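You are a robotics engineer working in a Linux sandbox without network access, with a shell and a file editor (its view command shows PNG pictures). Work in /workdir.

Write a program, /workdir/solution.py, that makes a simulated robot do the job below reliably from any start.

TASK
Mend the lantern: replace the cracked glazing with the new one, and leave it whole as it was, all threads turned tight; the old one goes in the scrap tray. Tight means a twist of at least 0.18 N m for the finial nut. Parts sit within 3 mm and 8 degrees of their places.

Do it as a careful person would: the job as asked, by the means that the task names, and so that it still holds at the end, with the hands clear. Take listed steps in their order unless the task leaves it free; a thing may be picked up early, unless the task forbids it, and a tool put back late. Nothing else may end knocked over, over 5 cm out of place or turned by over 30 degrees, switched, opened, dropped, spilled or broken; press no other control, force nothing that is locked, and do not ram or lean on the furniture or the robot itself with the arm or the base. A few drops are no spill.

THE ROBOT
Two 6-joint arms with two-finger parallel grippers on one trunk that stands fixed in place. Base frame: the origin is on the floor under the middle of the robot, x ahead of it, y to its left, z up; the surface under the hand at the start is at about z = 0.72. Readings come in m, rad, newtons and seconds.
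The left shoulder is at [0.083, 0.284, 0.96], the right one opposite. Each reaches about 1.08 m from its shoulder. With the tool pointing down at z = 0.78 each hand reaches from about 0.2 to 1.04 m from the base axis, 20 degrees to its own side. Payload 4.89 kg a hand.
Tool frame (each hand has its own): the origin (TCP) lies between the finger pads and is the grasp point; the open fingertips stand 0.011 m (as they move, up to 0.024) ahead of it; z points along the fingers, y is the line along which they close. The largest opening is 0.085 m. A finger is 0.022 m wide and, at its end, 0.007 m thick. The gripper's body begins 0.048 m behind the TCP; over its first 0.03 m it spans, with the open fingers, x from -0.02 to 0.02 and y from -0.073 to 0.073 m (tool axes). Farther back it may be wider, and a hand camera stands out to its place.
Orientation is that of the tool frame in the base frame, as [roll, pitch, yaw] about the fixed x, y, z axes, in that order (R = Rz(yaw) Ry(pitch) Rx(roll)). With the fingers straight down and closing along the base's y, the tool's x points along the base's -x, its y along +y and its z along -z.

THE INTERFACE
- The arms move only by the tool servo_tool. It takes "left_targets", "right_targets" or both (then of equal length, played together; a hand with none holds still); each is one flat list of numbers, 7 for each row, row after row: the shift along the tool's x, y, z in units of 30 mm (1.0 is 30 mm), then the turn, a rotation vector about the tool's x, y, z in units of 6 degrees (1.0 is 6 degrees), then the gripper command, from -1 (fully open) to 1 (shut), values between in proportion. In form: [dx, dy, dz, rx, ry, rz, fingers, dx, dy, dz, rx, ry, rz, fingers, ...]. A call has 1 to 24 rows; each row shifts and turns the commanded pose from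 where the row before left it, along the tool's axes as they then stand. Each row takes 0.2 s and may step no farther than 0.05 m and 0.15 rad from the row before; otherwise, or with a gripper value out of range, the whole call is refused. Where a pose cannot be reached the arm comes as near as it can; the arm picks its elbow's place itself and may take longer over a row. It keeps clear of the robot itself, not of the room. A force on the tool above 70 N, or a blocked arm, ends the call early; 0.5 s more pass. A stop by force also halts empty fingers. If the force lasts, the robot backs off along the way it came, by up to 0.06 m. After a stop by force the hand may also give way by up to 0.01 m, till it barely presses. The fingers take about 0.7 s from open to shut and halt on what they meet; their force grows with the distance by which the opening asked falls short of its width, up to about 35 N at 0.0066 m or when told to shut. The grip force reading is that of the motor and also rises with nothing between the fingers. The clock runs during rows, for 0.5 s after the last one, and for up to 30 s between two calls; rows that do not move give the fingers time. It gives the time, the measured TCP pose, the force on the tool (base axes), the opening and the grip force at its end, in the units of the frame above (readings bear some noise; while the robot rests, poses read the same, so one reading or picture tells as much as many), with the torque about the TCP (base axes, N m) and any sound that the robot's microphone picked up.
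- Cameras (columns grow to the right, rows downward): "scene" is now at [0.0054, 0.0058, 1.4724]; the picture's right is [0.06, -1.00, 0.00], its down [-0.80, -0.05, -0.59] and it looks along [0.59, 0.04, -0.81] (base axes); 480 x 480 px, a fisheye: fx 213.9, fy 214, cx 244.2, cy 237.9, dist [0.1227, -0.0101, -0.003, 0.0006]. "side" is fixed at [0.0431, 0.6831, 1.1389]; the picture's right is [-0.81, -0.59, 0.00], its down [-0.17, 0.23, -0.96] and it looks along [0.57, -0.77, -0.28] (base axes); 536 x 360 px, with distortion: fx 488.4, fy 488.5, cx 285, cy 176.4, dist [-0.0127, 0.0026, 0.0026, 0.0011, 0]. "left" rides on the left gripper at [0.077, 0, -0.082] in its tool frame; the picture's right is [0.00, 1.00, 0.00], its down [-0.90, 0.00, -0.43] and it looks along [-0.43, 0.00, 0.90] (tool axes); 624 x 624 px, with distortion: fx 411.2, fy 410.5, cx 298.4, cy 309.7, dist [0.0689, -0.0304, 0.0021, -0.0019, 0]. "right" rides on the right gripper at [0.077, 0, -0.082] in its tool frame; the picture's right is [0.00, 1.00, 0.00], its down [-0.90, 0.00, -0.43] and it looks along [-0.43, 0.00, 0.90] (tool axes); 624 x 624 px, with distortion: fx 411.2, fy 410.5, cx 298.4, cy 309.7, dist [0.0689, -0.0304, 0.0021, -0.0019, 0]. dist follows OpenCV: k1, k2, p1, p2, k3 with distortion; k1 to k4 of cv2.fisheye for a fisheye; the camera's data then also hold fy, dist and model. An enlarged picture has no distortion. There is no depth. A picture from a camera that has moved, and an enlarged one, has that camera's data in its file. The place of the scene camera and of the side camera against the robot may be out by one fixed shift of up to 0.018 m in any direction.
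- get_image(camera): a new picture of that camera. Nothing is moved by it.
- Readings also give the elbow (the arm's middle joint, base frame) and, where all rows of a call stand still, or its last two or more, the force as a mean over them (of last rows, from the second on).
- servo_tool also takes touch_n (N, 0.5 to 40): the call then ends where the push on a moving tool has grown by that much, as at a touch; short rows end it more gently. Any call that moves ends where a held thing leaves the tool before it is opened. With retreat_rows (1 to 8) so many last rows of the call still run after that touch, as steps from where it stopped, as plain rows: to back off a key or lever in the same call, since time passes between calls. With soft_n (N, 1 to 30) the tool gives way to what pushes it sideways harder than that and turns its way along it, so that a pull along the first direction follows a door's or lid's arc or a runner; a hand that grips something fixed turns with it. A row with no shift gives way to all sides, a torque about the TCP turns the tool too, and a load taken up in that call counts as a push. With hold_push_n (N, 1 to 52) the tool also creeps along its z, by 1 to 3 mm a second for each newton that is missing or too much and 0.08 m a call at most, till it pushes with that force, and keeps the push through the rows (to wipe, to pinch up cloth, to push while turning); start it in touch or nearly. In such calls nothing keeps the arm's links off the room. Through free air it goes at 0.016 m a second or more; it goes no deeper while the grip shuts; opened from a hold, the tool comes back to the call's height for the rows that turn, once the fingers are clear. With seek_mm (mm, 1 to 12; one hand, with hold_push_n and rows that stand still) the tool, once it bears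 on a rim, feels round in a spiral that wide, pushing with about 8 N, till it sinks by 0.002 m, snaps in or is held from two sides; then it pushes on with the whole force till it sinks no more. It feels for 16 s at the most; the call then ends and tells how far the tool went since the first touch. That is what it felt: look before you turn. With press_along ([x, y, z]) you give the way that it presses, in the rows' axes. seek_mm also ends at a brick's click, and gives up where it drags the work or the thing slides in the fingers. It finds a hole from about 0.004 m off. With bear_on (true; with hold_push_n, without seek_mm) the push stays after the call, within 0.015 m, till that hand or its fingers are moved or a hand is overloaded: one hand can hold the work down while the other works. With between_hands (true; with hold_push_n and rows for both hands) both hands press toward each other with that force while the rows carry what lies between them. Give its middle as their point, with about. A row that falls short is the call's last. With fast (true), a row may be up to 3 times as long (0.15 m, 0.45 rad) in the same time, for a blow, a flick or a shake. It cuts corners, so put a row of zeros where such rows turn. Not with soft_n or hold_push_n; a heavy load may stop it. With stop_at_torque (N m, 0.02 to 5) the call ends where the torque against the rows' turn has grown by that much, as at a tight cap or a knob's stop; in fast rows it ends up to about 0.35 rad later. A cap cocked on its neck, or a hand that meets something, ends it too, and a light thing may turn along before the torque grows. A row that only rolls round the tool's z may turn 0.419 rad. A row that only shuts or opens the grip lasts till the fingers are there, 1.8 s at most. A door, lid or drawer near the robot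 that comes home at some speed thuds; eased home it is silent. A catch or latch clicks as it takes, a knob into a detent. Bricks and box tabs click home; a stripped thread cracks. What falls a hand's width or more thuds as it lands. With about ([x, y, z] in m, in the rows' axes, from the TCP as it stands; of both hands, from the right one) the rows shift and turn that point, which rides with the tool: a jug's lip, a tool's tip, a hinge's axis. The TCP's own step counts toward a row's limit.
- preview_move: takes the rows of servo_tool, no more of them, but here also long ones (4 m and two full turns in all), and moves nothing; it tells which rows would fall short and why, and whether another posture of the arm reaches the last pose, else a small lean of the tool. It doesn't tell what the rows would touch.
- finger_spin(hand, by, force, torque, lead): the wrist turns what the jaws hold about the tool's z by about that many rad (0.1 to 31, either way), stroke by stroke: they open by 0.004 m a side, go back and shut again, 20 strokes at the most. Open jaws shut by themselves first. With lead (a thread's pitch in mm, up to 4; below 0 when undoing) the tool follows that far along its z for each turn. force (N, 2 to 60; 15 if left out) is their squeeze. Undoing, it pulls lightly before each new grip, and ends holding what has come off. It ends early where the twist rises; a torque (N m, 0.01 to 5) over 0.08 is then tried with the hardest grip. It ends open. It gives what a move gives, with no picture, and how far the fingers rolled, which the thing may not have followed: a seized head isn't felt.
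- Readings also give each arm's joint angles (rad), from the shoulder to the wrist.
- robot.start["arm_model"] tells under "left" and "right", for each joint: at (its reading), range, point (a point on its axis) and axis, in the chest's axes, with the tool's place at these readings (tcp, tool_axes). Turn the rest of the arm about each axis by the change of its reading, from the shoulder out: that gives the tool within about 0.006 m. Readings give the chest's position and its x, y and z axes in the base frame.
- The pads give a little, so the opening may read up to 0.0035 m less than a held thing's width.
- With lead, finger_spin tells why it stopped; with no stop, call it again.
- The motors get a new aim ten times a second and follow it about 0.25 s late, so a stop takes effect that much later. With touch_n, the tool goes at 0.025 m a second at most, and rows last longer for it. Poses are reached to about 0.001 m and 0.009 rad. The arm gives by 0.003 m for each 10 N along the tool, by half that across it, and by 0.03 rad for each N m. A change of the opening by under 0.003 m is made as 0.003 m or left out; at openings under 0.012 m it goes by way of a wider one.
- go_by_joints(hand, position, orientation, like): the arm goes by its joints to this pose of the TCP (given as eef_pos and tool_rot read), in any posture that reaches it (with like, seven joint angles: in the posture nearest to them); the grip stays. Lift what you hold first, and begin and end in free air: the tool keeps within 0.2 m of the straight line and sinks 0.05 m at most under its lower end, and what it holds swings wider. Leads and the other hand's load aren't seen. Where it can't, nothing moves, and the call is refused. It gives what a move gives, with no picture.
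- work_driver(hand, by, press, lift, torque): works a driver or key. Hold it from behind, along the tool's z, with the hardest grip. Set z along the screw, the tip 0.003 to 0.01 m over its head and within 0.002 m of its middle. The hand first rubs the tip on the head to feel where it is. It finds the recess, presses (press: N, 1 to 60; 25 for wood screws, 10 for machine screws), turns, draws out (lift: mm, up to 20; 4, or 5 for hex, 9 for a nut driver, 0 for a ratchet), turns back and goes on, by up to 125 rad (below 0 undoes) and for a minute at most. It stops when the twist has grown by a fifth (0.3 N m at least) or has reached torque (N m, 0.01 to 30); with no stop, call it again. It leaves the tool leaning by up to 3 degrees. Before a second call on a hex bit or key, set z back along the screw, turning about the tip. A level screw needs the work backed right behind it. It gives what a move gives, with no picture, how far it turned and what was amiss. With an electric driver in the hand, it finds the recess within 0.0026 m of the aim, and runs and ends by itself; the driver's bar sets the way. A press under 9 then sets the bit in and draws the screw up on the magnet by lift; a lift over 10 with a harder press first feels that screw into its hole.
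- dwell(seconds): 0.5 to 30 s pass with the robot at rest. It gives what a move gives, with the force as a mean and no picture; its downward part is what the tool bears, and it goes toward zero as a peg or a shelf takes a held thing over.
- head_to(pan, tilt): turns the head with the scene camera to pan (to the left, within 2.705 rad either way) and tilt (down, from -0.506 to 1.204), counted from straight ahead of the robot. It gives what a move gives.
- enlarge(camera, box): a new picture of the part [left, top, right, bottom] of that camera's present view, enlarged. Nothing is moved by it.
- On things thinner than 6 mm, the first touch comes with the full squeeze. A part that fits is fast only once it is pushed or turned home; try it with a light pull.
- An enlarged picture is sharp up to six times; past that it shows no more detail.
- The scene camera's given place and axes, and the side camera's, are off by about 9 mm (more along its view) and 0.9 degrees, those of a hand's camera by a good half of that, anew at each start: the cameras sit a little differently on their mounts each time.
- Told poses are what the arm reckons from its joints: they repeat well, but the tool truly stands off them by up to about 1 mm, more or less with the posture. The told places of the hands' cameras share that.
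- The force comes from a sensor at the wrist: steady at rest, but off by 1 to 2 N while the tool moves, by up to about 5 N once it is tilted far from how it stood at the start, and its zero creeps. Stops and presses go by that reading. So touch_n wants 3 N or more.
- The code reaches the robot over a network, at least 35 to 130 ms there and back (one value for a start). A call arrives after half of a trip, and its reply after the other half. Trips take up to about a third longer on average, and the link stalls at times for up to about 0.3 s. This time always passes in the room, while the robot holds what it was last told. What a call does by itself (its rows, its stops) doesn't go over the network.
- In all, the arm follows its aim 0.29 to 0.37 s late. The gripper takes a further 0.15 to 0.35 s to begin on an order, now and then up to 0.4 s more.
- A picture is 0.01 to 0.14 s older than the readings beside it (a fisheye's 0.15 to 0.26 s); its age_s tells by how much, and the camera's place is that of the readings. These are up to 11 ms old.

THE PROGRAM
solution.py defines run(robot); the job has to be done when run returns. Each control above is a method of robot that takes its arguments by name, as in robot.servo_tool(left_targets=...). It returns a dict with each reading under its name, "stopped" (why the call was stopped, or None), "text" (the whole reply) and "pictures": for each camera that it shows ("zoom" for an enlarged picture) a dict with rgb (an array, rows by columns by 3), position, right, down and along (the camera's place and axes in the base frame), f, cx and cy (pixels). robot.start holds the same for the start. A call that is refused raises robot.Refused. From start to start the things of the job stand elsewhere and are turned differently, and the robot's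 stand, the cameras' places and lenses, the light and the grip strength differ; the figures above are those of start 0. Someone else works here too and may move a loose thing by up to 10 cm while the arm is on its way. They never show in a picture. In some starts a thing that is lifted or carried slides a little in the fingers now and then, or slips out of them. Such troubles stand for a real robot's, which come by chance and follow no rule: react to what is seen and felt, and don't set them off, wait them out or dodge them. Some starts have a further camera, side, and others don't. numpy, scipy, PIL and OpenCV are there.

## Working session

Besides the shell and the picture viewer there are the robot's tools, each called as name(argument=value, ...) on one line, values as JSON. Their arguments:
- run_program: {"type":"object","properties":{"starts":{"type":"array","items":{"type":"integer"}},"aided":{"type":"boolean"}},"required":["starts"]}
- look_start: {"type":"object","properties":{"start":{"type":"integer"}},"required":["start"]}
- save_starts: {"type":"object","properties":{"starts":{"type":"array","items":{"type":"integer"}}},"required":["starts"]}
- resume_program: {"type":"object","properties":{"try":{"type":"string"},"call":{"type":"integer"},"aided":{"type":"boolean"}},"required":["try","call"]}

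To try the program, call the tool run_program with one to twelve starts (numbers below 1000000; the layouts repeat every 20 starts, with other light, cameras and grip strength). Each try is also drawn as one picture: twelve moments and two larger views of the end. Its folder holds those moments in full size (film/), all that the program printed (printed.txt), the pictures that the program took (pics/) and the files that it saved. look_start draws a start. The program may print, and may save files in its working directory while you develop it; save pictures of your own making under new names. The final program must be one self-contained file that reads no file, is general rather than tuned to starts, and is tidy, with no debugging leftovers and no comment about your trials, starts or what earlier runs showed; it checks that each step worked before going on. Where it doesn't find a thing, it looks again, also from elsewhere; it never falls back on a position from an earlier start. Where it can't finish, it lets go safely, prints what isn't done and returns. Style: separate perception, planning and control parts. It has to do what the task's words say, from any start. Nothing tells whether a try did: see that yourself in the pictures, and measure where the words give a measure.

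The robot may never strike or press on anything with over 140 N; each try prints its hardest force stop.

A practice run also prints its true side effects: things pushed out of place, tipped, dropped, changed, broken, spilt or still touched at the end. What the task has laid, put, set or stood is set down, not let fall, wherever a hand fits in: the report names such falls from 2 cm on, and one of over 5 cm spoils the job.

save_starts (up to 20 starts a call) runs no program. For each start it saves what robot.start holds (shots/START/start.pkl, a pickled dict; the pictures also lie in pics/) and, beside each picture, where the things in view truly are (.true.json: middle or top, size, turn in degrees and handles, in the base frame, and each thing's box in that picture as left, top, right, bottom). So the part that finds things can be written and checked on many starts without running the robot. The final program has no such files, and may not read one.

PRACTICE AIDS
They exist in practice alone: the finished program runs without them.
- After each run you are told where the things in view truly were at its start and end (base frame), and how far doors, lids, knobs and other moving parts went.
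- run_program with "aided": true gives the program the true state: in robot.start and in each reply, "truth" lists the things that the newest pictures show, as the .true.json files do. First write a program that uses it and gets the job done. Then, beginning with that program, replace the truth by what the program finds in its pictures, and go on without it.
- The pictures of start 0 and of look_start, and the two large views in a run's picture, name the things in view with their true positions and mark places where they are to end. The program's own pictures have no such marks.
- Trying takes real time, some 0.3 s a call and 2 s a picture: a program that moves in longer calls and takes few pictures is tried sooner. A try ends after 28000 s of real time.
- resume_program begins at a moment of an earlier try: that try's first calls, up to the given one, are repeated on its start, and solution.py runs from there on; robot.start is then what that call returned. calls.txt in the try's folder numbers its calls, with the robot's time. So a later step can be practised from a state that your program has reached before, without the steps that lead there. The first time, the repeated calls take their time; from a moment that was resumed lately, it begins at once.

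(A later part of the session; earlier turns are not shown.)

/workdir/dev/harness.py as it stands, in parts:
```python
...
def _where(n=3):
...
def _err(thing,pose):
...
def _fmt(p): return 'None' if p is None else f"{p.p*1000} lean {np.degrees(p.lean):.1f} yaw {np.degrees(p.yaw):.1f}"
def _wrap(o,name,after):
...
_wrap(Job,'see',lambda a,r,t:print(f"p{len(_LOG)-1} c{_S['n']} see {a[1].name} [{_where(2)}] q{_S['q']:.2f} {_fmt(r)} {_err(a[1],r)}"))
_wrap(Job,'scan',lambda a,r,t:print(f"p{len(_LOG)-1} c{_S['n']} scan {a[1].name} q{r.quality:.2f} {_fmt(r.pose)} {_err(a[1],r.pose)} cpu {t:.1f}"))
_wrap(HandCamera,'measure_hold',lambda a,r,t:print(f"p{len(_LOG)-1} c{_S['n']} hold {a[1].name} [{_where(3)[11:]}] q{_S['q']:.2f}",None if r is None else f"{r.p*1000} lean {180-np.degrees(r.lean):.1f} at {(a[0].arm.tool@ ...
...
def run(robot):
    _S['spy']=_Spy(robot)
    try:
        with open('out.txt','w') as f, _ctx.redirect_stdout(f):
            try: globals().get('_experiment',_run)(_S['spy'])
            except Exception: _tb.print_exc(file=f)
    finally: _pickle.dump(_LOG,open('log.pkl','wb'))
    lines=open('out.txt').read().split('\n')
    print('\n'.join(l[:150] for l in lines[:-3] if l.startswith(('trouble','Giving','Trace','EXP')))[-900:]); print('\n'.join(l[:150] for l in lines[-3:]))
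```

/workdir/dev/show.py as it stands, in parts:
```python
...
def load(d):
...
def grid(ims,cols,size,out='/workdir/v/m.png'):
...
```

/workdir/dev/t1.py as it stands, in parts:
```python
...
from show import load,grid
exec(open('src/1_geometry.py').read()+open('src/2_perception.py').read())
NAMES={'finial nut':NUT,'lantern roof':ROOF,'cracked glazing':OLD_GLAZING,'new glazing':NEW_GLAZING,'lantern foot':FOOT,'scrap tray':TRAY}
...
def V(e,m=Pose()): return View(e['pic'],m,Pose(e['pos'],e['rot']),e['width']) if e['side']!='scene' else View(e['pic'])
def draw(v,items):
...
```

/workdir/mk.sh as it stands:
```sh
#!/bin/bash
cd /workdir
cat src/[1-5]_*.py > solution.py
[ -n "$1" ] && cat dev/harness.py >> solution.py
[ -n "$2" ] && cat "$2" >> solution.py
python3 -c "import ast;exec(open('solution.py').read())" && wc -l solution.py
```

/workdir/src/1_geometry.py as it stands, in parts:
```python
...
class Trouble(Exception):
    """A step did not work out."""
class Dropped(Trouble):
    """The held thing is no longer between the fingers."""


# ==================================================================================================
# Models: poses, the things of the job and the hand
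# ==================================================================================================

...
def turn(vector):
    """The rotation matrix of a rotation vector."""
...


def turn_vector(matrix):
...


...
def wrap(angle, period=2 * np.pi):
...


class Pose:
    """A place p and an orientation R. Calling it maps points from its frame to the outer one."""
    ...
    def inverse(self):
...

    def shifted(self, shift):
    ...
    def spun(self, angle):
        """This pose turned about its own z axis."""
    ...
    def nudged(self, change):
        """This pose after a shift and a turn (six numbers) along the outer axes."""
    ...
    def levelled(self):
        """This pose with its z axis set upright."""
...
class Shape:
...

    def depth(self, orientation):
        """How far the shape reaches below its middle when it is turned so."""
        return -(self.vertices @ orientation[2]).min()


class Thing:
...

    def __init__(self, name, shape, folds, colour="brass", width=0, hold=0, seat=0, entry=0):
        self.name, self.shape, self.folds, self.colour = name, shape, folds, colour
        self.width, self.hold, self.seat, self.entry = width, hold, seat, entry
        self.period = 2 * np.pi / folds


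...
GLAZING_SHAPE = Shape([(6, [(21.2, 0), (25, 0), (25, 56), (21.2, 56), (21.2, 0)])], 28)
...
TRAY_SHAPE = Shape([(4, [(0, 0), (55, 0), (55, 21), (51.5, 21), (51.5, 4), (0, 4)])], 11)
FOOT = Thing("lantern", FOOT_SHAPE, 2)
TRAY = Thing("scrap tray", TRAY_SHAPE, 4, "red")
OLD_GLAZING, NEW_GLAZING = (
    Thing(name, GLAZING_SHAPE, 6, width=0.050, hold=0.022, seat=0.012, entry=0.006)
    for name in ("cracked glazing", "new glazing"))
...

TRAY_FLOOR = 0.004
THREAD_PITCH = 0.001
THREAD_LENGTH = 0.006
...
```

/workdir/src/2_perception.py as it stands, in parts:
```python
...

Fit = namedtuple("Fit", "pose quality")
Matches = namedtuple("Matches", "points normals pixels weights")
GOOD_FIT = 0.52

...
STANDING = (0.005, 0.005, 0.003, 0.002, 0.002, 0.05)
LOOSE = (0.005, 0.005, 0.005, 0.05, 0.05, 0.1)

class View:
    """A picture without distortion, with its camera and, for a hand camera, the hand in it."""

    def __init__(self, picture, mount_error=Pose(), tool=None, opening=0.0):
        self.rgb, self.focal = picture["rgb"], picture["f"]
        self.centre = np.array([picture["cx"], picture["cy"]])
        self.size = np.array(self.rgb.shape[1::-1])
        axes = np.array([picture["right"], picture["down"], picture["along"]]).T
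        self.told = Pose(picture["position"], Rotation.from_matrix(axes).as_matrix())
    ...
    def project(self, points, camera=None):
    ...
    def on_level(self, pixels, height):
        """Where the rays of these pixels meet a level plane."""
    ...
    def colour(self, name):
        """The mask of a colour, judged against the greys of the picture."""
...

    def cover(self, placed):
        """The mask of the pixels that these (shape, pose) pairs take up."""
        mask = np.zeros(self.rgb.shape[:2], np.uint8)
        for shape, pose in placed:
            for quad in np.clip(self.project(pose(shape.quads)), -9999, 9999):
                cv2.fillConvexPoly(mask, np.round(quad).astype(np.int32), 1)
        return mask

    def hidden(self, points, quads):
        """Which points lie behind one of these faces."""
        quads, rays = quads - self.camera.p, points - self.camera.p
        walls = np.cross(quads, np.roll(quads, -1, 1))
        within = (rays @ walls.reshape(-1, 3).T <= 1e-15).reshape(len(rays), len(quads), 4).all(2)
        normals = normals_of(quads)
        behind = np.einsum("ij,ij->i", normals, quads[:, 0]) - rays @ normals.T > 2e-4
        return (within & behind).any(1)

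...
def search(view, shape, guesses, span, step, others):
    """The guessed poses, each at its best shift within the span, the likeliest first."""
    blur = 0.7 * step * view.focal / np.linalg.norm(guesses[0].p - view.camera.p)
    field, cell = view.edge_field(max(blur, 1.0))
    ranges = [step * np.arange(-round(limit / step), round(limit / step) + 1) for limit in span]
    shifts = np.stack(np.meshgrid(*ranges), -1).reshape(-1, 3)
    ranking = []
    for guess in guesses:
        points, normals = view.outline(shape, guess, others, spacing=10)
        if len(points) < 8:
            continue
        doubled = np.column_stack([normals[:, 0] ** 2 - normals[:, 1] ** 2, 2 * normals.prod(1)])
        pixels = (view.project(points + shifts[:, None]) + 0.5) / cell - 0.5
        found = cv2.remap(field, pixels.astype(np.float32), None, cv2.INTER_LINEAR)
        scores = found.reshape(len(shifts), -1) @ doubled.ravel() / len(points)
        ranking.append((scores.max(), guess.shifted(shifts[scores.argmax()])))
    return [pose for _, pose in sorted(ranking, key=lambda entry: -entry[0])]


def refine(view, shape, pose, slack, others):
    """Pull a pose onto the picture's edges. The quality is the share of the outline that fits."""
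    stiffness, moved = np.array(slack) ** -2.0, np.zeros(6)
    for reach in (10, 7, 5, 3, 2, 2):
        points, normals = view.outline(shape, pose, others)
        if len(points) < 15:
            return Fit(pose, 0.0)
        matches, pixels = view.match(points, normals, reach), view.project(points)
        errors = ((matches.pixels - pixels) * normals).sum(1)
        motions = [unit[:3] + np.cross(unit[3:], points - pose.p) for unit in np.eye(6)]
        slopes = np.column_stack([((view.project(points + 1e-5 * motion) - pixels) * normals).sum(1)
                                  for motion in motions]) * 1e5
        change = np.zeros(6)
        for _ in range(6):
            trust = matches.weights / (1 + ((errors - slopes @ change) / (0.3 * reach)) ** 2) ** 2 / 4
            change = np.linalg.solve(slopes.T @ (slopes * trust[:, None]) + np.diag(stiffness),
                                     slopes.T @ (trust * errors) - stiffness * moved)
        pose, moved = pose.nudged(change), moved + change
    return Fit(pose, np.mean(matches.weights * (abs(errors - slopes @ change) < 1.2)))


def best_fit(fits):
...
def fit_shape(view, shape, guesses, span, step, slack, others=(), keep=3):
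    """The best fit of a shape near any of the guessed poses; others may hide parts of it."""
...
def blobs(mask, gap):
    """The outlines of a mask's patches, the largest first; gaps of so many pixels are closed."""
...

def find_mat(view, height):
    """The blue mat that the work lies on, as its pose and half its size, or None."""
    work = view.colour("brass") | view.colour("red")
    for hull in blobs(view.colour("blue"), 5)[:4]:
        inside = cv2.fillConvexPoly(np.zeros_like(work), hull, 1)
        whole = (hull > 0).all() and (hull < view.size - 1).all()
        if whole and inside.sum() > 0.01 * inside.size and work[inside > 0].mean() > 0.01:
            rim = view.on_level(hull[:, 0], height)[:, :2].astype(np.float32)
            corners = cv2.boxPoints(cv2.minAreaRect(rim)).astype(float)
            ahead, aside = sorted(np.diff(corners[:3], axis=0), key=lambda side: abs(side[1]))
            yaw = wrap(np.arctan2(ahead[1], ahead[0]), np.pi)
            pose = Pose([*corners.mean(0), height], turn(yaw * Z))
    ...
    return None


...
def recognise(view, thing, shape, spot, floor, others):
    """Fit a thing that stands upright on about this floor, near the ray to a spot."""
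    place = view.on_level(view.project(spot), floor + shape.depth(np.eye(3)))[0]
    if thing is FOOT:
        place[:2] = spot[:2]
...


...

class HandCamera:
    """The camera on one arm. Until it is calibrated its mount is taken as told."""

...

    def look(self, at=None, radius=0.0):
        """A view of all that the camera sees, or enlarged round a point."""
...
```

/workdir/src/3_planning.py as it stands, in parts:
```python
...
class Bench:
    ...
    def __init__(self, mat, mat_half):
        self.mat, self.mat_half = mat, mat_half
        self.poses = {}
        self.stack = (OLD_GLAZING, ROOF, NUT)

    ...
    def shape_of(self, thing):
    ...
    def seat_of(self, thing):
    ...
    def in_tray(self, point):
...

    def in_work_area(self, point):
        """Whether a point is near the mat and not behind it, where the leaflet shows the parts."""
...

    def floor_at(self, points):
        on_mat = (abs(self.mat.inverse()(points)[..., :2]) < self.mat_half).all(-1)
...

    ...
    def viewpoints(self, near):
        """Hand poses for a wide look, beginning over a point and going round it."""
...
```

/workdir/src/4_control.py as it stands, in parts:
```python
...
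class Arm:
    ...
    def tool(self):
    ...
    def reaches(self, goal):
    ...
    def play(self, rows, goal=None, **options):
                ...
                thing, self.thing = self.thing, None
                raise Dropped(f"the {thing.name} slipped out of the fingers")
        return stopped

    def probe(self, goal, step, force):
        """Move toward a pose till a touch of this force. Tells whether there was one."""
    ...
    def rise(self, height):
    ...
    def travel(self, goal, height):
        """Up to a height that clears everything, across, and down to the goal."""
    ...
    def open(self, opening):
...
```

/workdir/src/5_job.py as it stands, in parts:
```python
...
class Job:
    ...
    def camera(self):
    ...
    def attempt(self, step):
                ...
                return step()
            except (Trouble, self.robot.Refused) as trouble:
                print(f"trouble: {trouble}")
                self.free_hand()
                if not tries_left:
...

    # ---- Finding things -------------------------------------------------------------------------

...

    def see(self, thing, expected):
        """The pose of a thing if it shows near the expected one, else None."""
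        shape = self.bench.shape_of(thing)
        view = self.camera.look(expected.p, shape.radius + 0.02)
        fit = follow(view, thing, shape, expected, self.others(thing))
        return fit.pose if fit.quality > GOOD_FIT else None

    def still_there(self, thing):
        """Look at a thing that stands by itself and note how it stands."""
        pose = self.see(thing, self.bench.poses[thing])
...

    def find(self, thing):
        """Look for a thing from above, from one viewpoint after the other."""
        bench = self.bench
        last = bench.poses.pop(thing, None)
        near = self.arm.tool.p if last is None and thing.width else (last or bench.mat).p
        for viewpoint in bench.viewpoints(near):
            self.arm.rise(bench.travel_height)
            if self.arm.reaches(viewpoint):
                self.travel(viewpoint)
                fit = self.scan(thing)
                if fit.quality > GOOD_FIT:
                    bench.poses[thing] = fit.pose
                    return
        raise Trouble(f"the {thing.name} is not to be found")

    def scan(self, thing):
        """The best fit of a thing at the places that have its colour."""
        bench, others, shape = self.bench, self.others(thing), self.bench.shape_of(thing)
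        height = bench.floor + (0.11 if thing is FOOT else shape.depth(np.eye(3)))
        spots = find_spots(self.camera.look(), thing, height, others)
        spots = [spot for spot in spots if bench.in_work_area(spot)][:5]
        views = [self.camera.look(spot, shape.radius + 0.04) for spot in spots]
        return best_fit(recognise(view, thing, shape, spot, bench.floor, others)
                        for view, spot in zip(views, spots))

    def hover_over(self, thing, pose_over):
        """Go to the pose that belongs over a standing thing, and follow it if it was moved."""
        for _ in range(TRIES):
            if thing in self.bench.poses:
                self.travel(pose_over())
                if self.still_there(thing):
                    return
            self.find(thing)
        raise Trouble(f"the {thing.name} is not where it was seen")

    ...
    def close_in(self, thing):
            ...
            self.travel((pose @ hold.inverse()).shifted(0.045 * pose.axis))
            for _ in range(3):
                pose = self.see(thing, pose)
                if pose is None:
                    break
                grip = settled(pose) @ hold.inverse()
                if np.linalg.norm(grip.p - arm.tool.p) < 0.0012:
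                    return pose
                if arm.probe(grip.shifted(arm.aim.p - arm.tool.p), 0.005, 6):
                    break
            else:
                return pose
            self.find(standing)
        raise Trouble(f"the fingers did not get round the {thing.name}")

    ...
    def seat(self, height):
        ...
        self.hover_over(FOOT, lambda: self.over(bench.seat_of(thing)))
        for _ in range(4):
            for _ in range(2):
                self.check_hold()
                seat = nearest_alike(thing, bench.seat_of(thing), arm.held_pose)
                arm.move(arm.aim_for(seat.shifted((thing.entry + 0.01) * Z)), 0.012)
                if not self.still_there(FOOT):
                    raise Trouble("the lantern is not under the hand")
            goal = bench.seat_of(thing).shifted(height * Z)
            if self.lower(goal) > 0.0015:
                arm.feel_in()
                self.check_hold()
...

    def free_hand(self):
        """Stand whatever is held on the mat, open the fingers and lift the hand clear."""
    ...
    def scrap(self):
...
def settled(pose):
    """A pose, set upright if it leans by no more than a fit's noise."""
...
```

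```bash
cd /workdir; cut -c1-190 runs/013_start0/out.txt | head -64; echo ....; cut -c1-190 runs/013_start18/out.txt | sed -n '1,24p;48,70p'
```

```text
p3 c16 scan lantern q0.78 [490.3  43.7 792.1] lean 0.1 yaw 0.0 err [ 0.3 -6.3 -6.9] tilt 0 cpu 15.7
calibrated right [ 2.9  4.7 -3.4] [490.8  49.9 798.6] lean 0.0 yaw 0.1 err [ 0.8 -0.1 -0.4] tilt 0
p12 c48 scan scrap tray q0.48 [ 491.  -116.   739.2] lean 0.0 yaw 0.7 err [ 1.  -1.  -0.8] tilt 0 cpu 1.7
p14 c53 scan scrap tray q0.50 [ 491.3 -116.4  738.8] lean 0.0 yaw 0.6 err [ 1.3 -1.4 -1.2] tilt 0 cpu 2.0
p16 c58 scan scrap tray q0.51 [ 491.4 -114.7  740.9] lean 0.0 yaw 0.0 err [1.4 0.3 0.9] tilt 0 cpu 1.1
p18 c63 scan scrap tray q0.43 [ 489.9 -116.6  730.3] lean 0.0 yaw 0.1 err [-0.1 -1.6 -9.7] tilt 0 cpu 1.8
p20 c68 scan scrap tray q0.56 [ 490.4 -115.4  741.1] lean 0.0 yaw -0.4 err [ 0.4 -0.4  1.1] tilt 0 cpu 1.8
p21 c72 scan new glazing q0.00 None  cpu 0.1
p23 c77 scan new glazing q0.88 [504.3 278.3 756.1] lean 0.2 yaw 4.5 err [ 0.3  0.3 -0.9] tilt 0 cpu 1.0
p24 c81 see lantern [still_there<hover_over] q0.82 [490.7  49.8 798.7] lean 0.0 yaw 0.1 err [ 0.7 -0.2 -0.3] tilt 0
p25 c86 see finial nut [close_in<take] q0.89 [490.5  50.  874.2] lean 0.2 yaw 14.8 err [ 0.5 -0.   0.2] tilt 0
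p26 c88 see finial nut [close_in<take] q0.84 [490.6  49.9 874.2] lean 0.2 yaw 15.5 err [ 0.6 -0.1  0.2] tilt 0
   c93 t104.4 roll<undo<take [0.4901, 0.0499, 0.8864] F[-0.5, -0.2, 2.6] T-0.03 w0.0252  
   c99 t116.2 roll<undo<take [0.49, 0.0499, 0.8873] F[0.0, 0.1, 1.9] T-0.04 w0.0252  
   c105 t128.8 roll<undo<take [0.4899, 0.0499, 0.8879] F[-0.2, -0.6, 2.1] T-0.04 w0.0252  
   c111 t140.8 roll<undo<take [0.4901, 0.0499, 0.8888] F[-0.7, -0.8, 2.6] T-0.05 w0.0252  
   c117 t152.7 roll<undo<take [0.4899, 0.0498, 0.8898] F[-0.3, -1.2, 1.9] T-0.04 w0.0252  
   c123 t165.2 roll<undo<take [0.4897, 0.0499, 0.8899] F[0.6, -0.7, -0.5] T-0.04 w0.0252  
   c126 t169.1 move<comes_free<undo [0.4897, 0.0499, 0.89] F[0.6, -0.1, -9.5] T-0.03 w0.0252  
   c133 t182.7 roll<undo<take [0.4901, 0.0497, 0.8909] F[0.1, -0.3, -0.7] T-0.04 w0.0252  
   c136 t186.7 move<comes_free<undo [0.4901, 0.0497, 0.891] F[0.6, 0.1, -10.0] T-0.01 w0.0252  
   c143 t200.3 roll<undo<take [0.4904, 0.0497, 0.8912] F[0.4, -0.1, -0.5] T-0.01 w0.0252  
p27 c150 hold finial nut [take<put_aside] q0.84 [ 0.4  0.3 12.1] lean 0.2 at [490.4  49.2 940.3] err [ 0.4 -0.8 -0.7] tilt 0
p28 c156 hold finial nut [set_down<park] q0.86 [-0.5 -0.  11.7] lean 0.4 at [ 608.5 -148.5  804. ] err [ 0.5 -0.5 -0. ] tilt 0
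   c157 t223.6 probe<lower<set_down [0.6079, -0.1486, 0.7554] F[0.6, -0.8, 0.7] T0.0 w0.0252 stopped in row 22 (right hand): the force on the tool changed by as much as was asked; the 
p29 c158 hold finial nut [lower<set_down] q0.85 [-0.2  0.2 11.1] lean 0.6 at [ 608.1 -148.4  744.3] err [ 0.1 -0.4  0.3] tilt 0
lower finial nut [set_down] off [ 0.2 -0.6  0.7]
p30 c161 see finial nut [still_there<let_go] q0.88 [ 608.1 -148.5  744.8] lean 0.3 yaw -1.3 err [ 0.1 -0.5  0.8] tilt 0
p31 c166 see lantern [still_there<hover_over] q0.79 [490.8  49.8 798.5] lean 0.1 yaw 0.1 err [ 0.8 -0.2 -0.5] tilt 0
p32 c171 see roof [close_in<take] q0.73 [491.1  50.  845.7] lean 0.0 yaw 0.2 err [ 1.1  0.  -0.3] tilt 0
p33 c173 see roof [close_in<take] q0.72 [490.9  49.9 845.5] lean 0.1 yaw 0.2 err [ 0.9 -0.1 -0.5] tilt 0
p34 c177 hold roof [take<put_aside] q0.76 [ 0.   0.3 11.5] lean 0.4 at [490.7  50.1 942.9] err [ 0.7  0.1 -0.1] tilt 0
p35 c182 hold roof [set_down<park] q0.75 [ 0.2 -0.  11.5] lean 0.2 at [607.8 -37.4 801.5] err [ 0.8 -0.4 -0.5] tilt 0
   c183 t258.2 probe<lower<set_down [0.6079, -0.0373, 0.7532] F[0.3, -0.1, 0.0] T-0.01 w0.056 stopped in row 22 (right hand): the force on the tool changed by as much as was asked; the 
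p36 c184 hold roof [lower<set_down] q0.76 [ 0.3  0.1 11.5] lean 0.4 at [607.6 -37.1 741.7] err [ 0.6 -0.1 -0.3] tilt 0
lower roof [set_down] off [-0.1  0.7  0.1]
p37 c187 see roof [still_there<let_go] q0.74 [607.8 -37.3 742.1] lean 0.2 yaw 0.0 err [ 0.8 -0.3  0.1] tilt 0
p38 c192 see lantern [still_there<hover_over] q0.90 [491.   50.  798.7] lean 0.1 yaw 0.2 err [ 1.  -0.  -0.3] tilt 0
p39 c197 see cracked glazing [close_in<take] q0.96 [491.1  50.1 810.4] lean 0.2 yaw 0.1 err [ 1.1  0.1 -0.6] tilt 0
p40 c199 see cracked glazing [close_in<take] q0.93 [491.1  50.1 810.6] lean 0.0 yaw 0.2 err [ 1.1  0.1 -0.4] tilt 0
p41 c203 hold cracked glazing [take<scrap] q0.84 [-0.1 -0.1 21.6] lean 0.3 at [491.   49.9 932. ] err [ 1.  -0.1 -0. ] tilt 0
p42 c207 see scrap tray [still_there<hover_over] q0.57 [ 493.  -115.4  740.5] lean 0.0 yaw 0.1 err [ 3.  -0.4  0.5] tilt 0
p43 c209 hold cracked glazing [set_down<scrap] q0.90 [ 0.  -0.3 21.6] lean 0.4 at [ 492.6 -115.4  822.4] err [ 0.6 -0.4  0.4] tilt 0
   c210 t291.3 probe<lower<set_down [0.4929, -0.1155, 0.7828] F[0.7, -0.4, 0.4] T-0.01 w0.05 stopped in row 22 (right hand): the force on the tool changed by as much as was asked; the 
p44 c211 hold cracked glazing [lower<set_down] q0.89 [-0.2  0.2 22.2] lean 0.4 at [ 493.  -115.1  760.6] err [ 1.  -0.1 -0.4] tilt 0
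lower cracked glazing [set_down] off [-0.   0.3 -0.9]
p45 c214 see cracked glazing [still_there<let_go] q0.89 [ 492.6 -115.2  760.7] lean 0.1 yaw 0.1 err [ 0.6 -0.2 -0.3] tilt 0
p46 c215 see scrap tray [still_there<scrap] q0.52 None 
trouble: the cracked glazing is not in the tray
p47 c220 scan cracked glazing q0.00 None  cpu 0.1
p48 c224 scan cracked glazing q0.00 None  cpu 0.1
p49 c228 scan cracked glazing q0.00 None  cpu 0.0
p50 c232 scan cracked glazing q0.00 None  cpu 0.1
p51 c236 scan cracked glazing q0.00 None  cpu 0.1
trouble: the cracked glazing is not to be found
p52 c240 scan cracked glazing q0.00 None  cpu 0.1
p53 c244 scan cracked glazing q0.00 None  cpu 0.1
p54 c248 scan cracked glazing q0.00 None  cpu 0.1
p55 c252 scan cracked glazing q0.00 None  cpu 0.1
p56 c256 scan cracked glazing q0.00 None  cpu 0.1
trouble: the cracked glazing is not to be found
p57 c260 scan cracked glazing q0.00 None  cpu 0.0
p58 c264 scan cracked glazing q0.00 None  cpu 0.1
p59 c268 scan cracked glazing q0.00 None  cpu 0.1
....
p5 c19 scan lantern q0.87 [589.3 -52.6 802.8] lean 0.1 yaw 0.2 err [-0.7 -2.6  3.8] tilt 0 cpu 28.3
calibrated right [1.6 0.8 4.9] [589.9 -50.  798.7] lean 0.0 yaw -0.0 err [-0.1 -0.  -0.3] tilt 0
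p14 c45 scan scrap tray q0.50 [ 589.4 -214.9  741.6] lean 0.0 yaw 0.1 err [-0.6  0.1  1.6] tilt 0 cpu 2.2
p16 c50 scan scrap tray q0.52 [ 590.8 -216.7  737. ] lean 0.0 yaw -0.0 err [ 0.8 -1.7 -3. ] tilt 0 cpu 2.2
p19 c56 scan new glazing q0.48 [492.2  66.1 752.9] lean 4.3 yaw 43.5 err [-3.8  0.1 -0.1] tilt 13 cpu 2.0
p22 c62 scan new glazing q0.45 [493.1  65.7 753.2] lean 4.1 yaw 45.1 err [-2.9 -0.3  0.2] tilt 13 cpu 2.1
p24 c67 scan new glazing q0.39 [489.6  63.7 744.7] lean 0.8 yaw 40.2 err [-6.4 -2.3 -8.3] tilt 13 cpu 0.9
p26 c72 scan new glazing q0.40 [492.6  68.1 748.1] lean 3.0 yaw -11.3 err [-3.4  2.1 -4.9] tilt 13 cpu 1.0
p28 c77 scan new glazing q0.38 [491.4  65.  756.5] lean 4.2 yaw 46.4 err [-4.6 -1.   3.5] tilt 13 cpu 0.9
trouble: the new glazing is not to be found
p35 c94 scan lantern q0.90 [589.8 -50.4 800.1] lean 0.0 yaw 0.1 err [-0.2 -0.4  1.1] tilt 0 cpu 32.4
calibrated right [1.5 1.1 4.9] [589.9 -49.9 799. ] lean 0.0 yaw -0.0 err [-0.1  0.1 -0. ] tilt 0
p44 c120 scan scrap tray q0.42 [ 593.  -219.4  732.1] lean 0.0 yaw -0.2 err [ 3.  -4.4 -7.9] tilt 0 cpu 1.8
p46 c125 scan scrap tray q0.48 [ 589.5 -215.9  739.4] lean 0.0 yaw 0.7 err [-0.5 -0.9 -0.6] tilt 0 cpu 1.8
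p48 c130 scan scrap tray q0.52 [ 589.1 -213.5  741.8] lean 0.0 yaw -0.1 err [-0.9  1.5  1.8] tilt 0 cpu 1.4
p50 c135 scan new glazing q0.57 [490.8  64.6 747.7] lean 1.8 yaw 42.7 err [-5.2 -1.4 -5.3] tilt 13 cpu 1.1
p51 c139 see lantern [still_there<hover_over] q0.83 [589.9 -50.  798.7] lean 0.0 yaw 0.0 err [-0.1 -0.  -0.3] tilt 0
p52 c144 see finial nut [close_in<take] q0.82 [589.6 -49.9 875.1] lean 0.4 yaw -14.9 err [-0.4  0.1  1.1] tilt 0
p53 c146 see finial nut [close_in<take] q0.81 [589.6 -50.3 874.1] lean 0.2 yaw -14.2 err [-0.4 -0.3  0.1] tilt 0
p54 c148 see finial nut [close_in<take] q0.80 [589.6 -50.2 874.2] lean 0.1 yaw -15.6 err [-0.4 -0.2  0.2] tilt 0
   c153 t193.8 roll<undo<take [0.588, -0.0487, 0.8868] F[-2.3, 3.8, 3.1] T-0.01 w0.0252  
   c159 t207.1 roll<undo<take [0.5884, -0.0493, 0.8873] F[-2.8, 3.1, 1.4] T0.0 w0.0252  
   c165 t219.0 roll<undo<take [0.5889, -0.0497, 0.8883] F[-0.4, 3.1, 0.2] T-0.04 w0.0252  
   c171 t231.1 roll<undo<take [0.5888, -0.0499, 0.8894] F[0.6, 2.7, 4.2] T-0.03 w0.0252  
p68 c255 see cracked glazing [close_in<take] q0.94 [589.4 -50.9 810.8] lean 0.2 yaw 0.8 err [ 0.4  0.1 -0.2] tilt 0
p69 c257 see cracked glazing [close_in<take] q0.91 [589.4 -50.7 810.7] lean 0.1 yaw 0.8 err [ 0.4  0.3 -0.3] tilt 0
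p70 c261 hold cracked glazing [take<scrap] q0.79 [ 0.6 -0.3 21.8] lean 0.2 at [589.2 -51.8 933.1] err [0.2 0.2 0.1] tilt 0
p71 c265 see scrap tray [still_there<hover_over] q0.56 [ 591.  -215.5  740.6] lean 0.0 yaw -0.0 err [ 1.  -0.5  0.6] tilt 0
p72 c267 hold cracked glazing [set_down<scrap] q0.88 [ 0.3 -0.7 22. ] lean 0.1 at [ 591.2 -215.7  822. ] err [ 0.2 -0.7  0. ] tilt 0
   c268 t377.8 probe<lower<set_down [0.5925, -0.2148, 0.7829] F[0.4, -0.2, 1.1] T0.02 w0.0499 stopped in row 22 (right hand): the force on the tool changed by as much as was asked; the 
p73 c269 hold cracked glazing [lower<set_down] q0.90 [ 0.6 -0.6 22. ] lean 0.2 at [ 591.8 -215.3  760.9] err [-0.2 -0.3 -0.1] tilt 0
lower cracked glazing [set_down] off [ 0.8  0.2 -0.7]
p74 c272 see cracked glazing [still_there<let_go] q0.90 [ 591.5 -215.6  761.2] lean 0.2 yaw -0.1 err [-0.5 -0.6  0.2] tilt 0
p75 c273 see scrap tray [still_there<scrap] q0.52 [ 591.1 -216.   740.5] lean 0.0 yaw -0.0 err [ 1.1 -1.   0.5] tilt 0
p76 c278 see new glazing [still_there<hover_over] q0.46 None 
p78 c283 scan new glazing q0.51 [490.8  66.1 756.6] lean 4.4 yaw 43.0 err [-5.2  1.1  3.6] tilt 13 cpu 1.2
p81 c289 scan new glazing q0.43 [491.3  68.2 747. ] lean 4.1 yaw 42.5 err [-4.7  3.2 -6. ] tilt 13 cpu 2.2
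p83 c294 scan new glazing q0.42 [489.3  62.7 742.2] lean 1.1 yaw 40.2 err [ -6.7  -2.3 -10.8] tilt 13 cpu 1.1
p85 c299 scan new glazing q0.35 [493.6  65.7 753.3] lean 3.0 yaw 52.0 err [-2.4  0.7  0.3] tilt 13 cpu 1.3
p87 c304 scan new glazing q0.38 [490.9  64.8 756.8] lean 4.5 yaw 45.6 err [-5.1 -0.2  3.8] tilt 13 cpu 1.3
trouble: the new glazing is not to be found
p89 c309 scan new glazing q0.32 [491.5  65.  755.5] lean 2.5 yaw 48.0 err [-4.5  0.   2.5] tilt 13 cpu 1.2
p92 c315 scan new glazing q0.44 [491.2  68.4 747.6] lean 4.2 yaw 42.6 err [-4.8  3.4 -5.4] tilt 13 cpu 2.1
p94 c320 scan new glazing q0.42 [489.1  63.3 742.7] lean 0.6 yaw 39.7 err [ -6.9  -1.7 -10.3] tilt 13 cpu 1.0
p96 c325 scan new glazing q0.36 [494.   63.8 755.1] lean 3.0 yaw 52.3 err [-2.  -1.2  2.1] tilt 13 cpu 1.3
p98 c330 scan new glazing q0.37 [491.1  65.4 754.8] lean 4.5 yaw 43.6 err [-4.9  0.4  1.8] tilt 13 cpu 1.0
trouble: the new glazing is not to be found
```

```bash
cd /workdir; cat > /tmp/a.py <<'E'
import sys; sys.path.insert(0,'dev')
from t1 import *
def VV(e): return V(e,Pose(*e['me']))
L=load('runs/013_start0'); P=Pose([0.4908,-0.1151,0.7396])
ims=[]
for i in (12,42,46): ims.append((str(i),L[i]['pic']['rgb']))
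for i in (12,42,46): ims.append((str(i),draw(VV(L[i]),[(TRAY.shape,P)])))
grid(ims,3,500)
E
python3 /tmp/a.py
```

```text
(no output)
```

View /workdir/v/m.png

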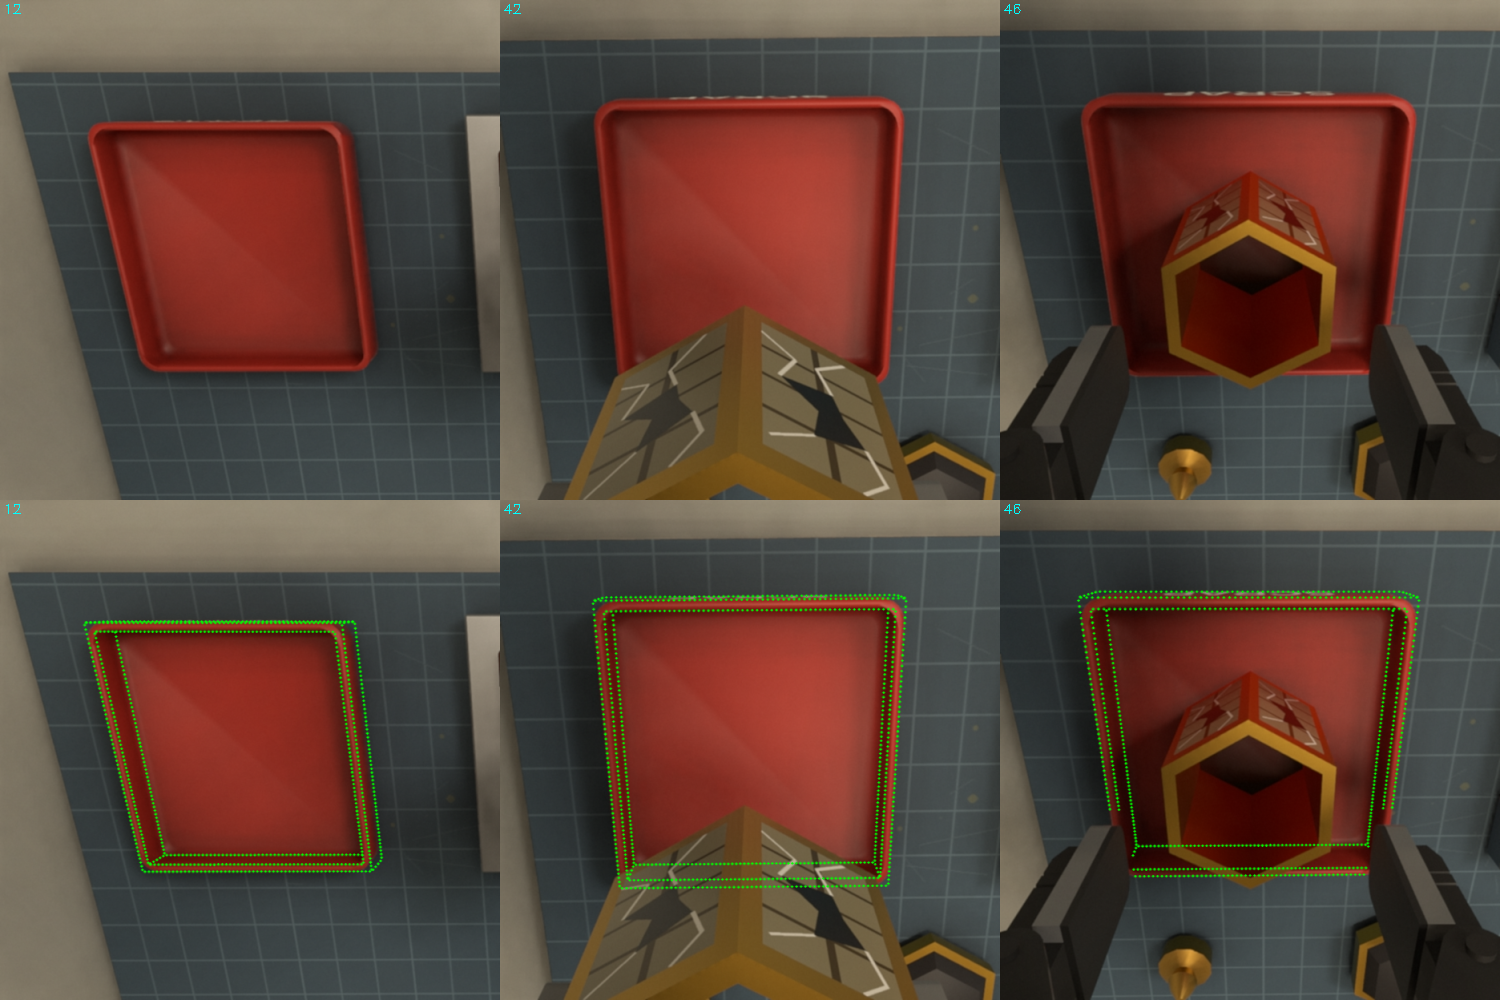

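```bash
cd /workdir; python3 - <<'E'
import re
def sub(f,a,b):
    s=open(f).read(); assert s.count(a)==1,(f,a,s.count(a)); open(f,'w').write(s.replace(a,b))
def between(f,a,b,new):
    s=open(f).read(); i=s.index(a); j=s.index(b,i); open(f,'w').write(s[:i]+new+s[j:])
P='src/2_perception.py'; J='src/5_job.py'; G='src/1_geometry.py'
between(P,'    def cover(self','    def hidden','''    def brass_of(self, placed):
        """The mask of the pixels that the brass of these (shape, pose) pairs takes up."""
        mask = np.zeros(self.rgb.shape[:2], np.uint8)
        for shape, pose in placed:
            quads = shape.quads[abs(shape.quads[..., :2]).max((1, 2)) < BRASS_RADIUS]
            for quad in np.clip(self.project(pose(quads)), -9999, 9999):
                cv2.fillConvexPoly(mask, np.round(quad).astype(np.int32), 1)
        return cv2.dilate(mask, np.ones((7, 7), np.uint8))

''')
sub(G,'TRAY_FLOOR = 0.004\n','BRASS_RADIUS = 0.035\nTRAY_WIDTH, TRAY_FLOOR = 0.11, 0.004\n')
sub(G,'shape, folds, colour="brass", width','shape, folds, width')
sub(G,'self.name, self.shape, self.folds, self.colour = name, shape, folds, colour','self.name, self.shape, self.folds = name, shape, folds')
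sub(G,'TRAY_SHAPE, 4, "red")','TRAY_SHAPE, 4)')
sub(G,'''    def depth(self, orientation):
        """How far the shape reaches below its middle when it is turned so."""''','''    def depth(self, orientation=np.eye(3)):
        """How far the shape reaches below its middle, upright or turned so."""''')
sub(P,'''            continue
        doubled =''','''            continue
        points, normals = points[::len(points) // 120 + 1], normals[::len(points) // 120 + 1]
        doubled =''')
between(P,'def find_mat','class HandCamera','''def rectangle(view, hull, height):
    """The level rectangle that an outline shows, as its pose and half its size."""
    rim = view.on_level(hull[:, 0], height)[:, :2].astype(np.float32)
    corners = cv2.boxPoints(cv2.minAreaRect(rim)).astype(float)
    ahead, aside = sorted(np.diff(corners[:3], axis=0), key=lambda side: abs(side[1]))
    yaw = wrap(np.arctan2(ahead[1], ahead[0]), np.pi)
    return Pose([*corners.mean(0), height], turn(yaw * Z)), np.linalg.norm([ahead, aside], axis=1) / 2


def find_mat(view, height):
    """The blue mat that the work lies on, as its pose and half its size, or None."""
    work = view.colour("brass") | view.colour("red")
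    for hull in blobs(view.colour("blue"), 5)[:4]:
        inside = cv2.fillConvexPoly(np.zeros_like(work), hull, 1)
        whole = (hull > 0).all() and (hull < view.size - 1).all()
        if whole and inside.sum() > 0.01 * inside.size and work[inside > 0].mean() > 0.01:
            return rectangle(view, hull, height)
    return None


def find_tray(view, floor, known):
    """The pose of the red tray, or None. Brass is left out because it mirrors the red."""
    for hull in blobs(view.colour("red") & (1 - view.brass_of(known)), 5)[:2]:
        pose, half = rectangle(view, hull, floor + TRAY_SHAPE.depth())
        if abs(2 * half - TRAY_WIDTH).max() < 0.02:
            return pose
    return None


def find_brass(view, height, known):
    """Places at a height that show brass for which no known thing accounts."""
    hulls = blobs(view.colour("brass") & (1 - view.brass_of(known)), 9)
    return [view.on_level((hull.min(0) + hull.max(0)) / 2, height)[0]
            for hull in hulls if cv2.contourArea(hull) > 25]


def follow(view, thing, shape, pose, others):
    """Fit a thing that should still be about where it was."""
    if thing is FOOT:
        guesses, slack = [pose.levelled().spun(angle) for angle in (-0.06, 0, 0.06)], STANDING
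    else:
        guesses, slack = [pose.spun(angle) for angle in (-0.17, 0, 0.17)], LOOSE
    return fit_shape(view, shape, guesses, (0.012, 0.012, 0.006), 0.002, slack, others)


def attitudes(thing, leans, step):
    """Orientations of a thing with its axis at these leans, about a step apart."""
    for lean in leans:
        ways = max(1, round(2 * np.pi * np.sin(lean) / step))
        spins = max(1, round(thing.period / step))
        for way, spin in itertools.product(range(ways), range(spins)):
            hinge = turn(2 * np.pi * way / ways * Z) @ X
            yield turn(lean * hinge) @ turn(thing.period * spin / spins * Z)


def recognise(view, thing, shape, place, others):
    """Fit a thing that stands upright within a few centimetres of a place."""
    guesses = [Pose(place, R) for R in attitudes(thing, [0], 0.13)]
    span = (0.045, 0.045, 0.012) if thing is FOOT else (0.03, 0.03, 0.009)
    rough = search(view, shape, guesses, span, 0.003, others)[:3]
    return best_fit(follow(view, thing, shape, pose, others) for pose in rough)


def recognise_tipped(view, thing, guesses, span, others):
    """Fit a thing that may lean or lie, from rough guesses at its orientation."""
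    jogs = [np.r_[0, 0, 0, jog] for jog in itertools.product((-0.09, 0, 0.09), repeat=3)]
    return best_fit(fit_shape(view, thing.shape, [pose.nudged(jog) for jog in jogs], (0.006,) * 3,
                              0.0015, LOOSE, others, keep=2)
                    for pose in search(view, thing.shape, guesses, span, 0.003, others)[:8])


def recognise_fallen(view, thing, spot, floor, others):
    """Fit a part that rests in any way on about this floor, near the ray to a spot."""
    leans = np.radians(np.arange(0, 91 if thing.shape is GLAZING_SHAPE else 181, 15))
    guesses = [Pose(view.on_level(view.project(spot), floor + thing.shape.depth(R))[0], R)
               for R in attitudes(thing, leans, 0.26)]
    return recognise_tipped(view, thing, guesses, (0.021, 0.021, 0.006), others)


def recognise_perched(view, thing, seat, others):
    """Fit a part that is on the lantern, on its seat or askew above it."""
    guesses = [Pose(seat.p + 0.018 * Z, R) for R in attitudes(thing, np.radians([0, 15, 30]), 0.26)]
    return recognise_tipped(view, thing, guesses, (0.012, 0.012, 0.021), others)


''')
sub(P,'GOOD_FIT = 0.52','GOOD_FIT, SURE_FIT = 0.55, 0.75')
between(J,'    def see(self','    def still_there','''    def see(self, thing, expected):
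        """The pose of a thing if it shows near the expected one, else None."""
        shape = self.bench.shape_of(thing)
        view = self.camera.look(expected.p, shape.radius + 0.02)
        if thing is TRAY:
            return find_tray(view, self.bench.floor, self.others(thing))
        return follow(view, thing, shape, expected, self.others(thing)).pose_if_good()

''')
sub(P,'''Fit = namedtuple("Fit", "pose quality")
''','')
sub(P,'''class View:''','''class Fit(namedtuple("Fit", "pose quality")):
    """A pose with the share of the shape's outline that lies on edges of the picture."""

    def pose_if_good(self):
        return self.pose if self.quality > GOOD_FIT else None


class View:''')
sub(P,"edges. The quality is the share of the outline that fits.","edges.")
between(J,'    def find(self','    def hover_over','''    def find(self, thing):
        """Look for a thing from above, from one viewpoint after the other."""
        bench = self.bench
        last = bench.poses.pop(thing, bench.lost.pop(thing, bench.mat))
        for viewpoint in bench.viewpoints(last.p):
            self.arm.rise(bench.travel_height)
            if self.arm.reaches(viewpoint):
                self.travel(viewpoint)
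                pose = self.scan(thing)
                if pose is not None:
                    bench.poses[thing] = pose
                    return
        raise Trouble(f"the {thing.name} is not to be found")

    def scan(self, thing):
        """The pose of a thing anywhere in the camera's view, or None."""
        bench, others, shape = self.bench, self.others(thing), self.bench.shape_of(thing)
        wide = self.camera.look()
        if thing is TRAY:
            return find_tray(wide, bench.floor, others)
        height = bench.floor + shape.depth()
        spots = find_brass(wide, height + (0.04 if thing is FOOT else 0), others)
        spots = [np.r_[spot[:2], height] for spot in spots if bench.may_hold(thing, spot)][:4]
        views = [(self.camera.look(spot, shape.radius + 0.04), spot) for spot in spots]
        fits = [recognise(view, thing, shape, spot, others) for view, spot in views]
        if thing is not FOOT and best_fit(fits).quality < SURE_FIT:
            seat = bench.seat_of(thing)
            view = self.camera.look(seat.p, shape.radius + 0.04)
            fits.append(recognise_perched(view, thing, seat, others))
            fits += [recognise_fallen(view, thing, spot, bench.floor, others) for view, spot in views]
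        return best_fit(fits).pose_if_good()

''')
s=open(J).read().replace('depth(np.eye(3))','depth()'); open(J,'w').write(s)
L='src/3_planning.py'
s=open(L).read().replace('depth(np.eye(3))','depth()'); open(L,'w').write(s)
sub(L,'        self.poses = {}\n','        self.poses, self.lost = {}, {}\n')
between(L,'    def in_work_area','    def floor_at','''    def may_hold(self, thing, point):
        """Whether a thing is to be sought here: not on the leaflet, nor the new glazing in scrap."""
        ahead, aside, _ = self.mat.inverse()(point)
        if thing is NEW_GLAZING and OLD_GLAZING not in self.stack and self.in_tray(point):
            return False
        return -0.45 < ahead < self.mat_half[0] + 0.04 and abs(aside) < self.mat_half[1] + 0.3

''')
sub(J,'''            for _ in range(3):
                pose = self.see(thing, pose)
                if pose is None:
                    break
                grip = settled(pose) @ hold.inverse()
                if np.linalg.norm(grip.p - arm.tool.p) < 0.0012:
                    return pose
                if arm.probe(grip.shifted(arm.aim.p - arm.tool.p), 0.005, 6):
                    break
            else:
                return pose
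''','''            for _ in range(4):
                pose = self.see(thing, pose)
                if pose is None:
                    break
                grip = settled(pose) @ hold.inverse()
                if np.linalg.norm(grip.p - arm.aim.p) < 0.0015:
                    return pose
                if arm.probe(grip, 0.005, 6):
                    break
''')
sub(J,'''            except (Trouble, self.robot.Refused) as trouble:
                print(f"trouble: {trouble}")
                self.free_hand()''','''            except (Trouble, self.robot.Refused) as trouble:
                self.note(trouble)
                self.free_hand()''')
sub(J,'''            except (Trouble, self.robot.Refused) as trouble:
                print(f"trouble: {trouble}")
''','''            except (Trouble, self.robot.Refused) as trouble:
                self.note(trouble)
''')
sub(J,'''    # ---- Finding things''','''    def note(self, trouble):
        print(f"Trouble: {trouble}.")
        if isinstance(trouble, Dropped):
            self.bench.lost[trouble.thing] = self.arm.tool

    # ---- Finding things''')
sub(G,'''    """The held thing is no longer between the fingers."""
''','''    """The held thing is no longer between the fingers."""

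    def __init__(self, thing):
        super().__init__(f"the {thing.name} slipped out of the fingers")
        self.thing = thing
''')
sub('src/4_control.py','raise Dropped(f"the {thing.name} slipped out of the fingers")','raise Dropped(thing)')
H='dev/harness.py'
sub(H,'''scan {a[1].name} q{r.quality:.2f} {_fmt(r.pose)} {_err(a[1],r.pose)} cpu {t:.1f}"))''','''scan {a[1].name} q{_S.get('bq',0):.2f} {_fmt(r)} {_err(a[1],r)} cpu {t:.1f}"))
_wrap(globals(),'best_fit',lambda a,r,t:_S.__setitem__('bq',r.quality))
def _lag(a,r,t):
    w=_where(2)
    if 'seat' in w or 'set_down' in w: print('   lag',w,(a[0].aim.p-a[0].tool.p)*1000,turn_vector(a[0].aim.R@a[0].tool.R.T)*1000)
_wrap(Arm,'move',_lag)''')
sub(H,"('trouble',","('Trouble',")
E
./mk.sh dev
```

```text
1342 solution.py
```

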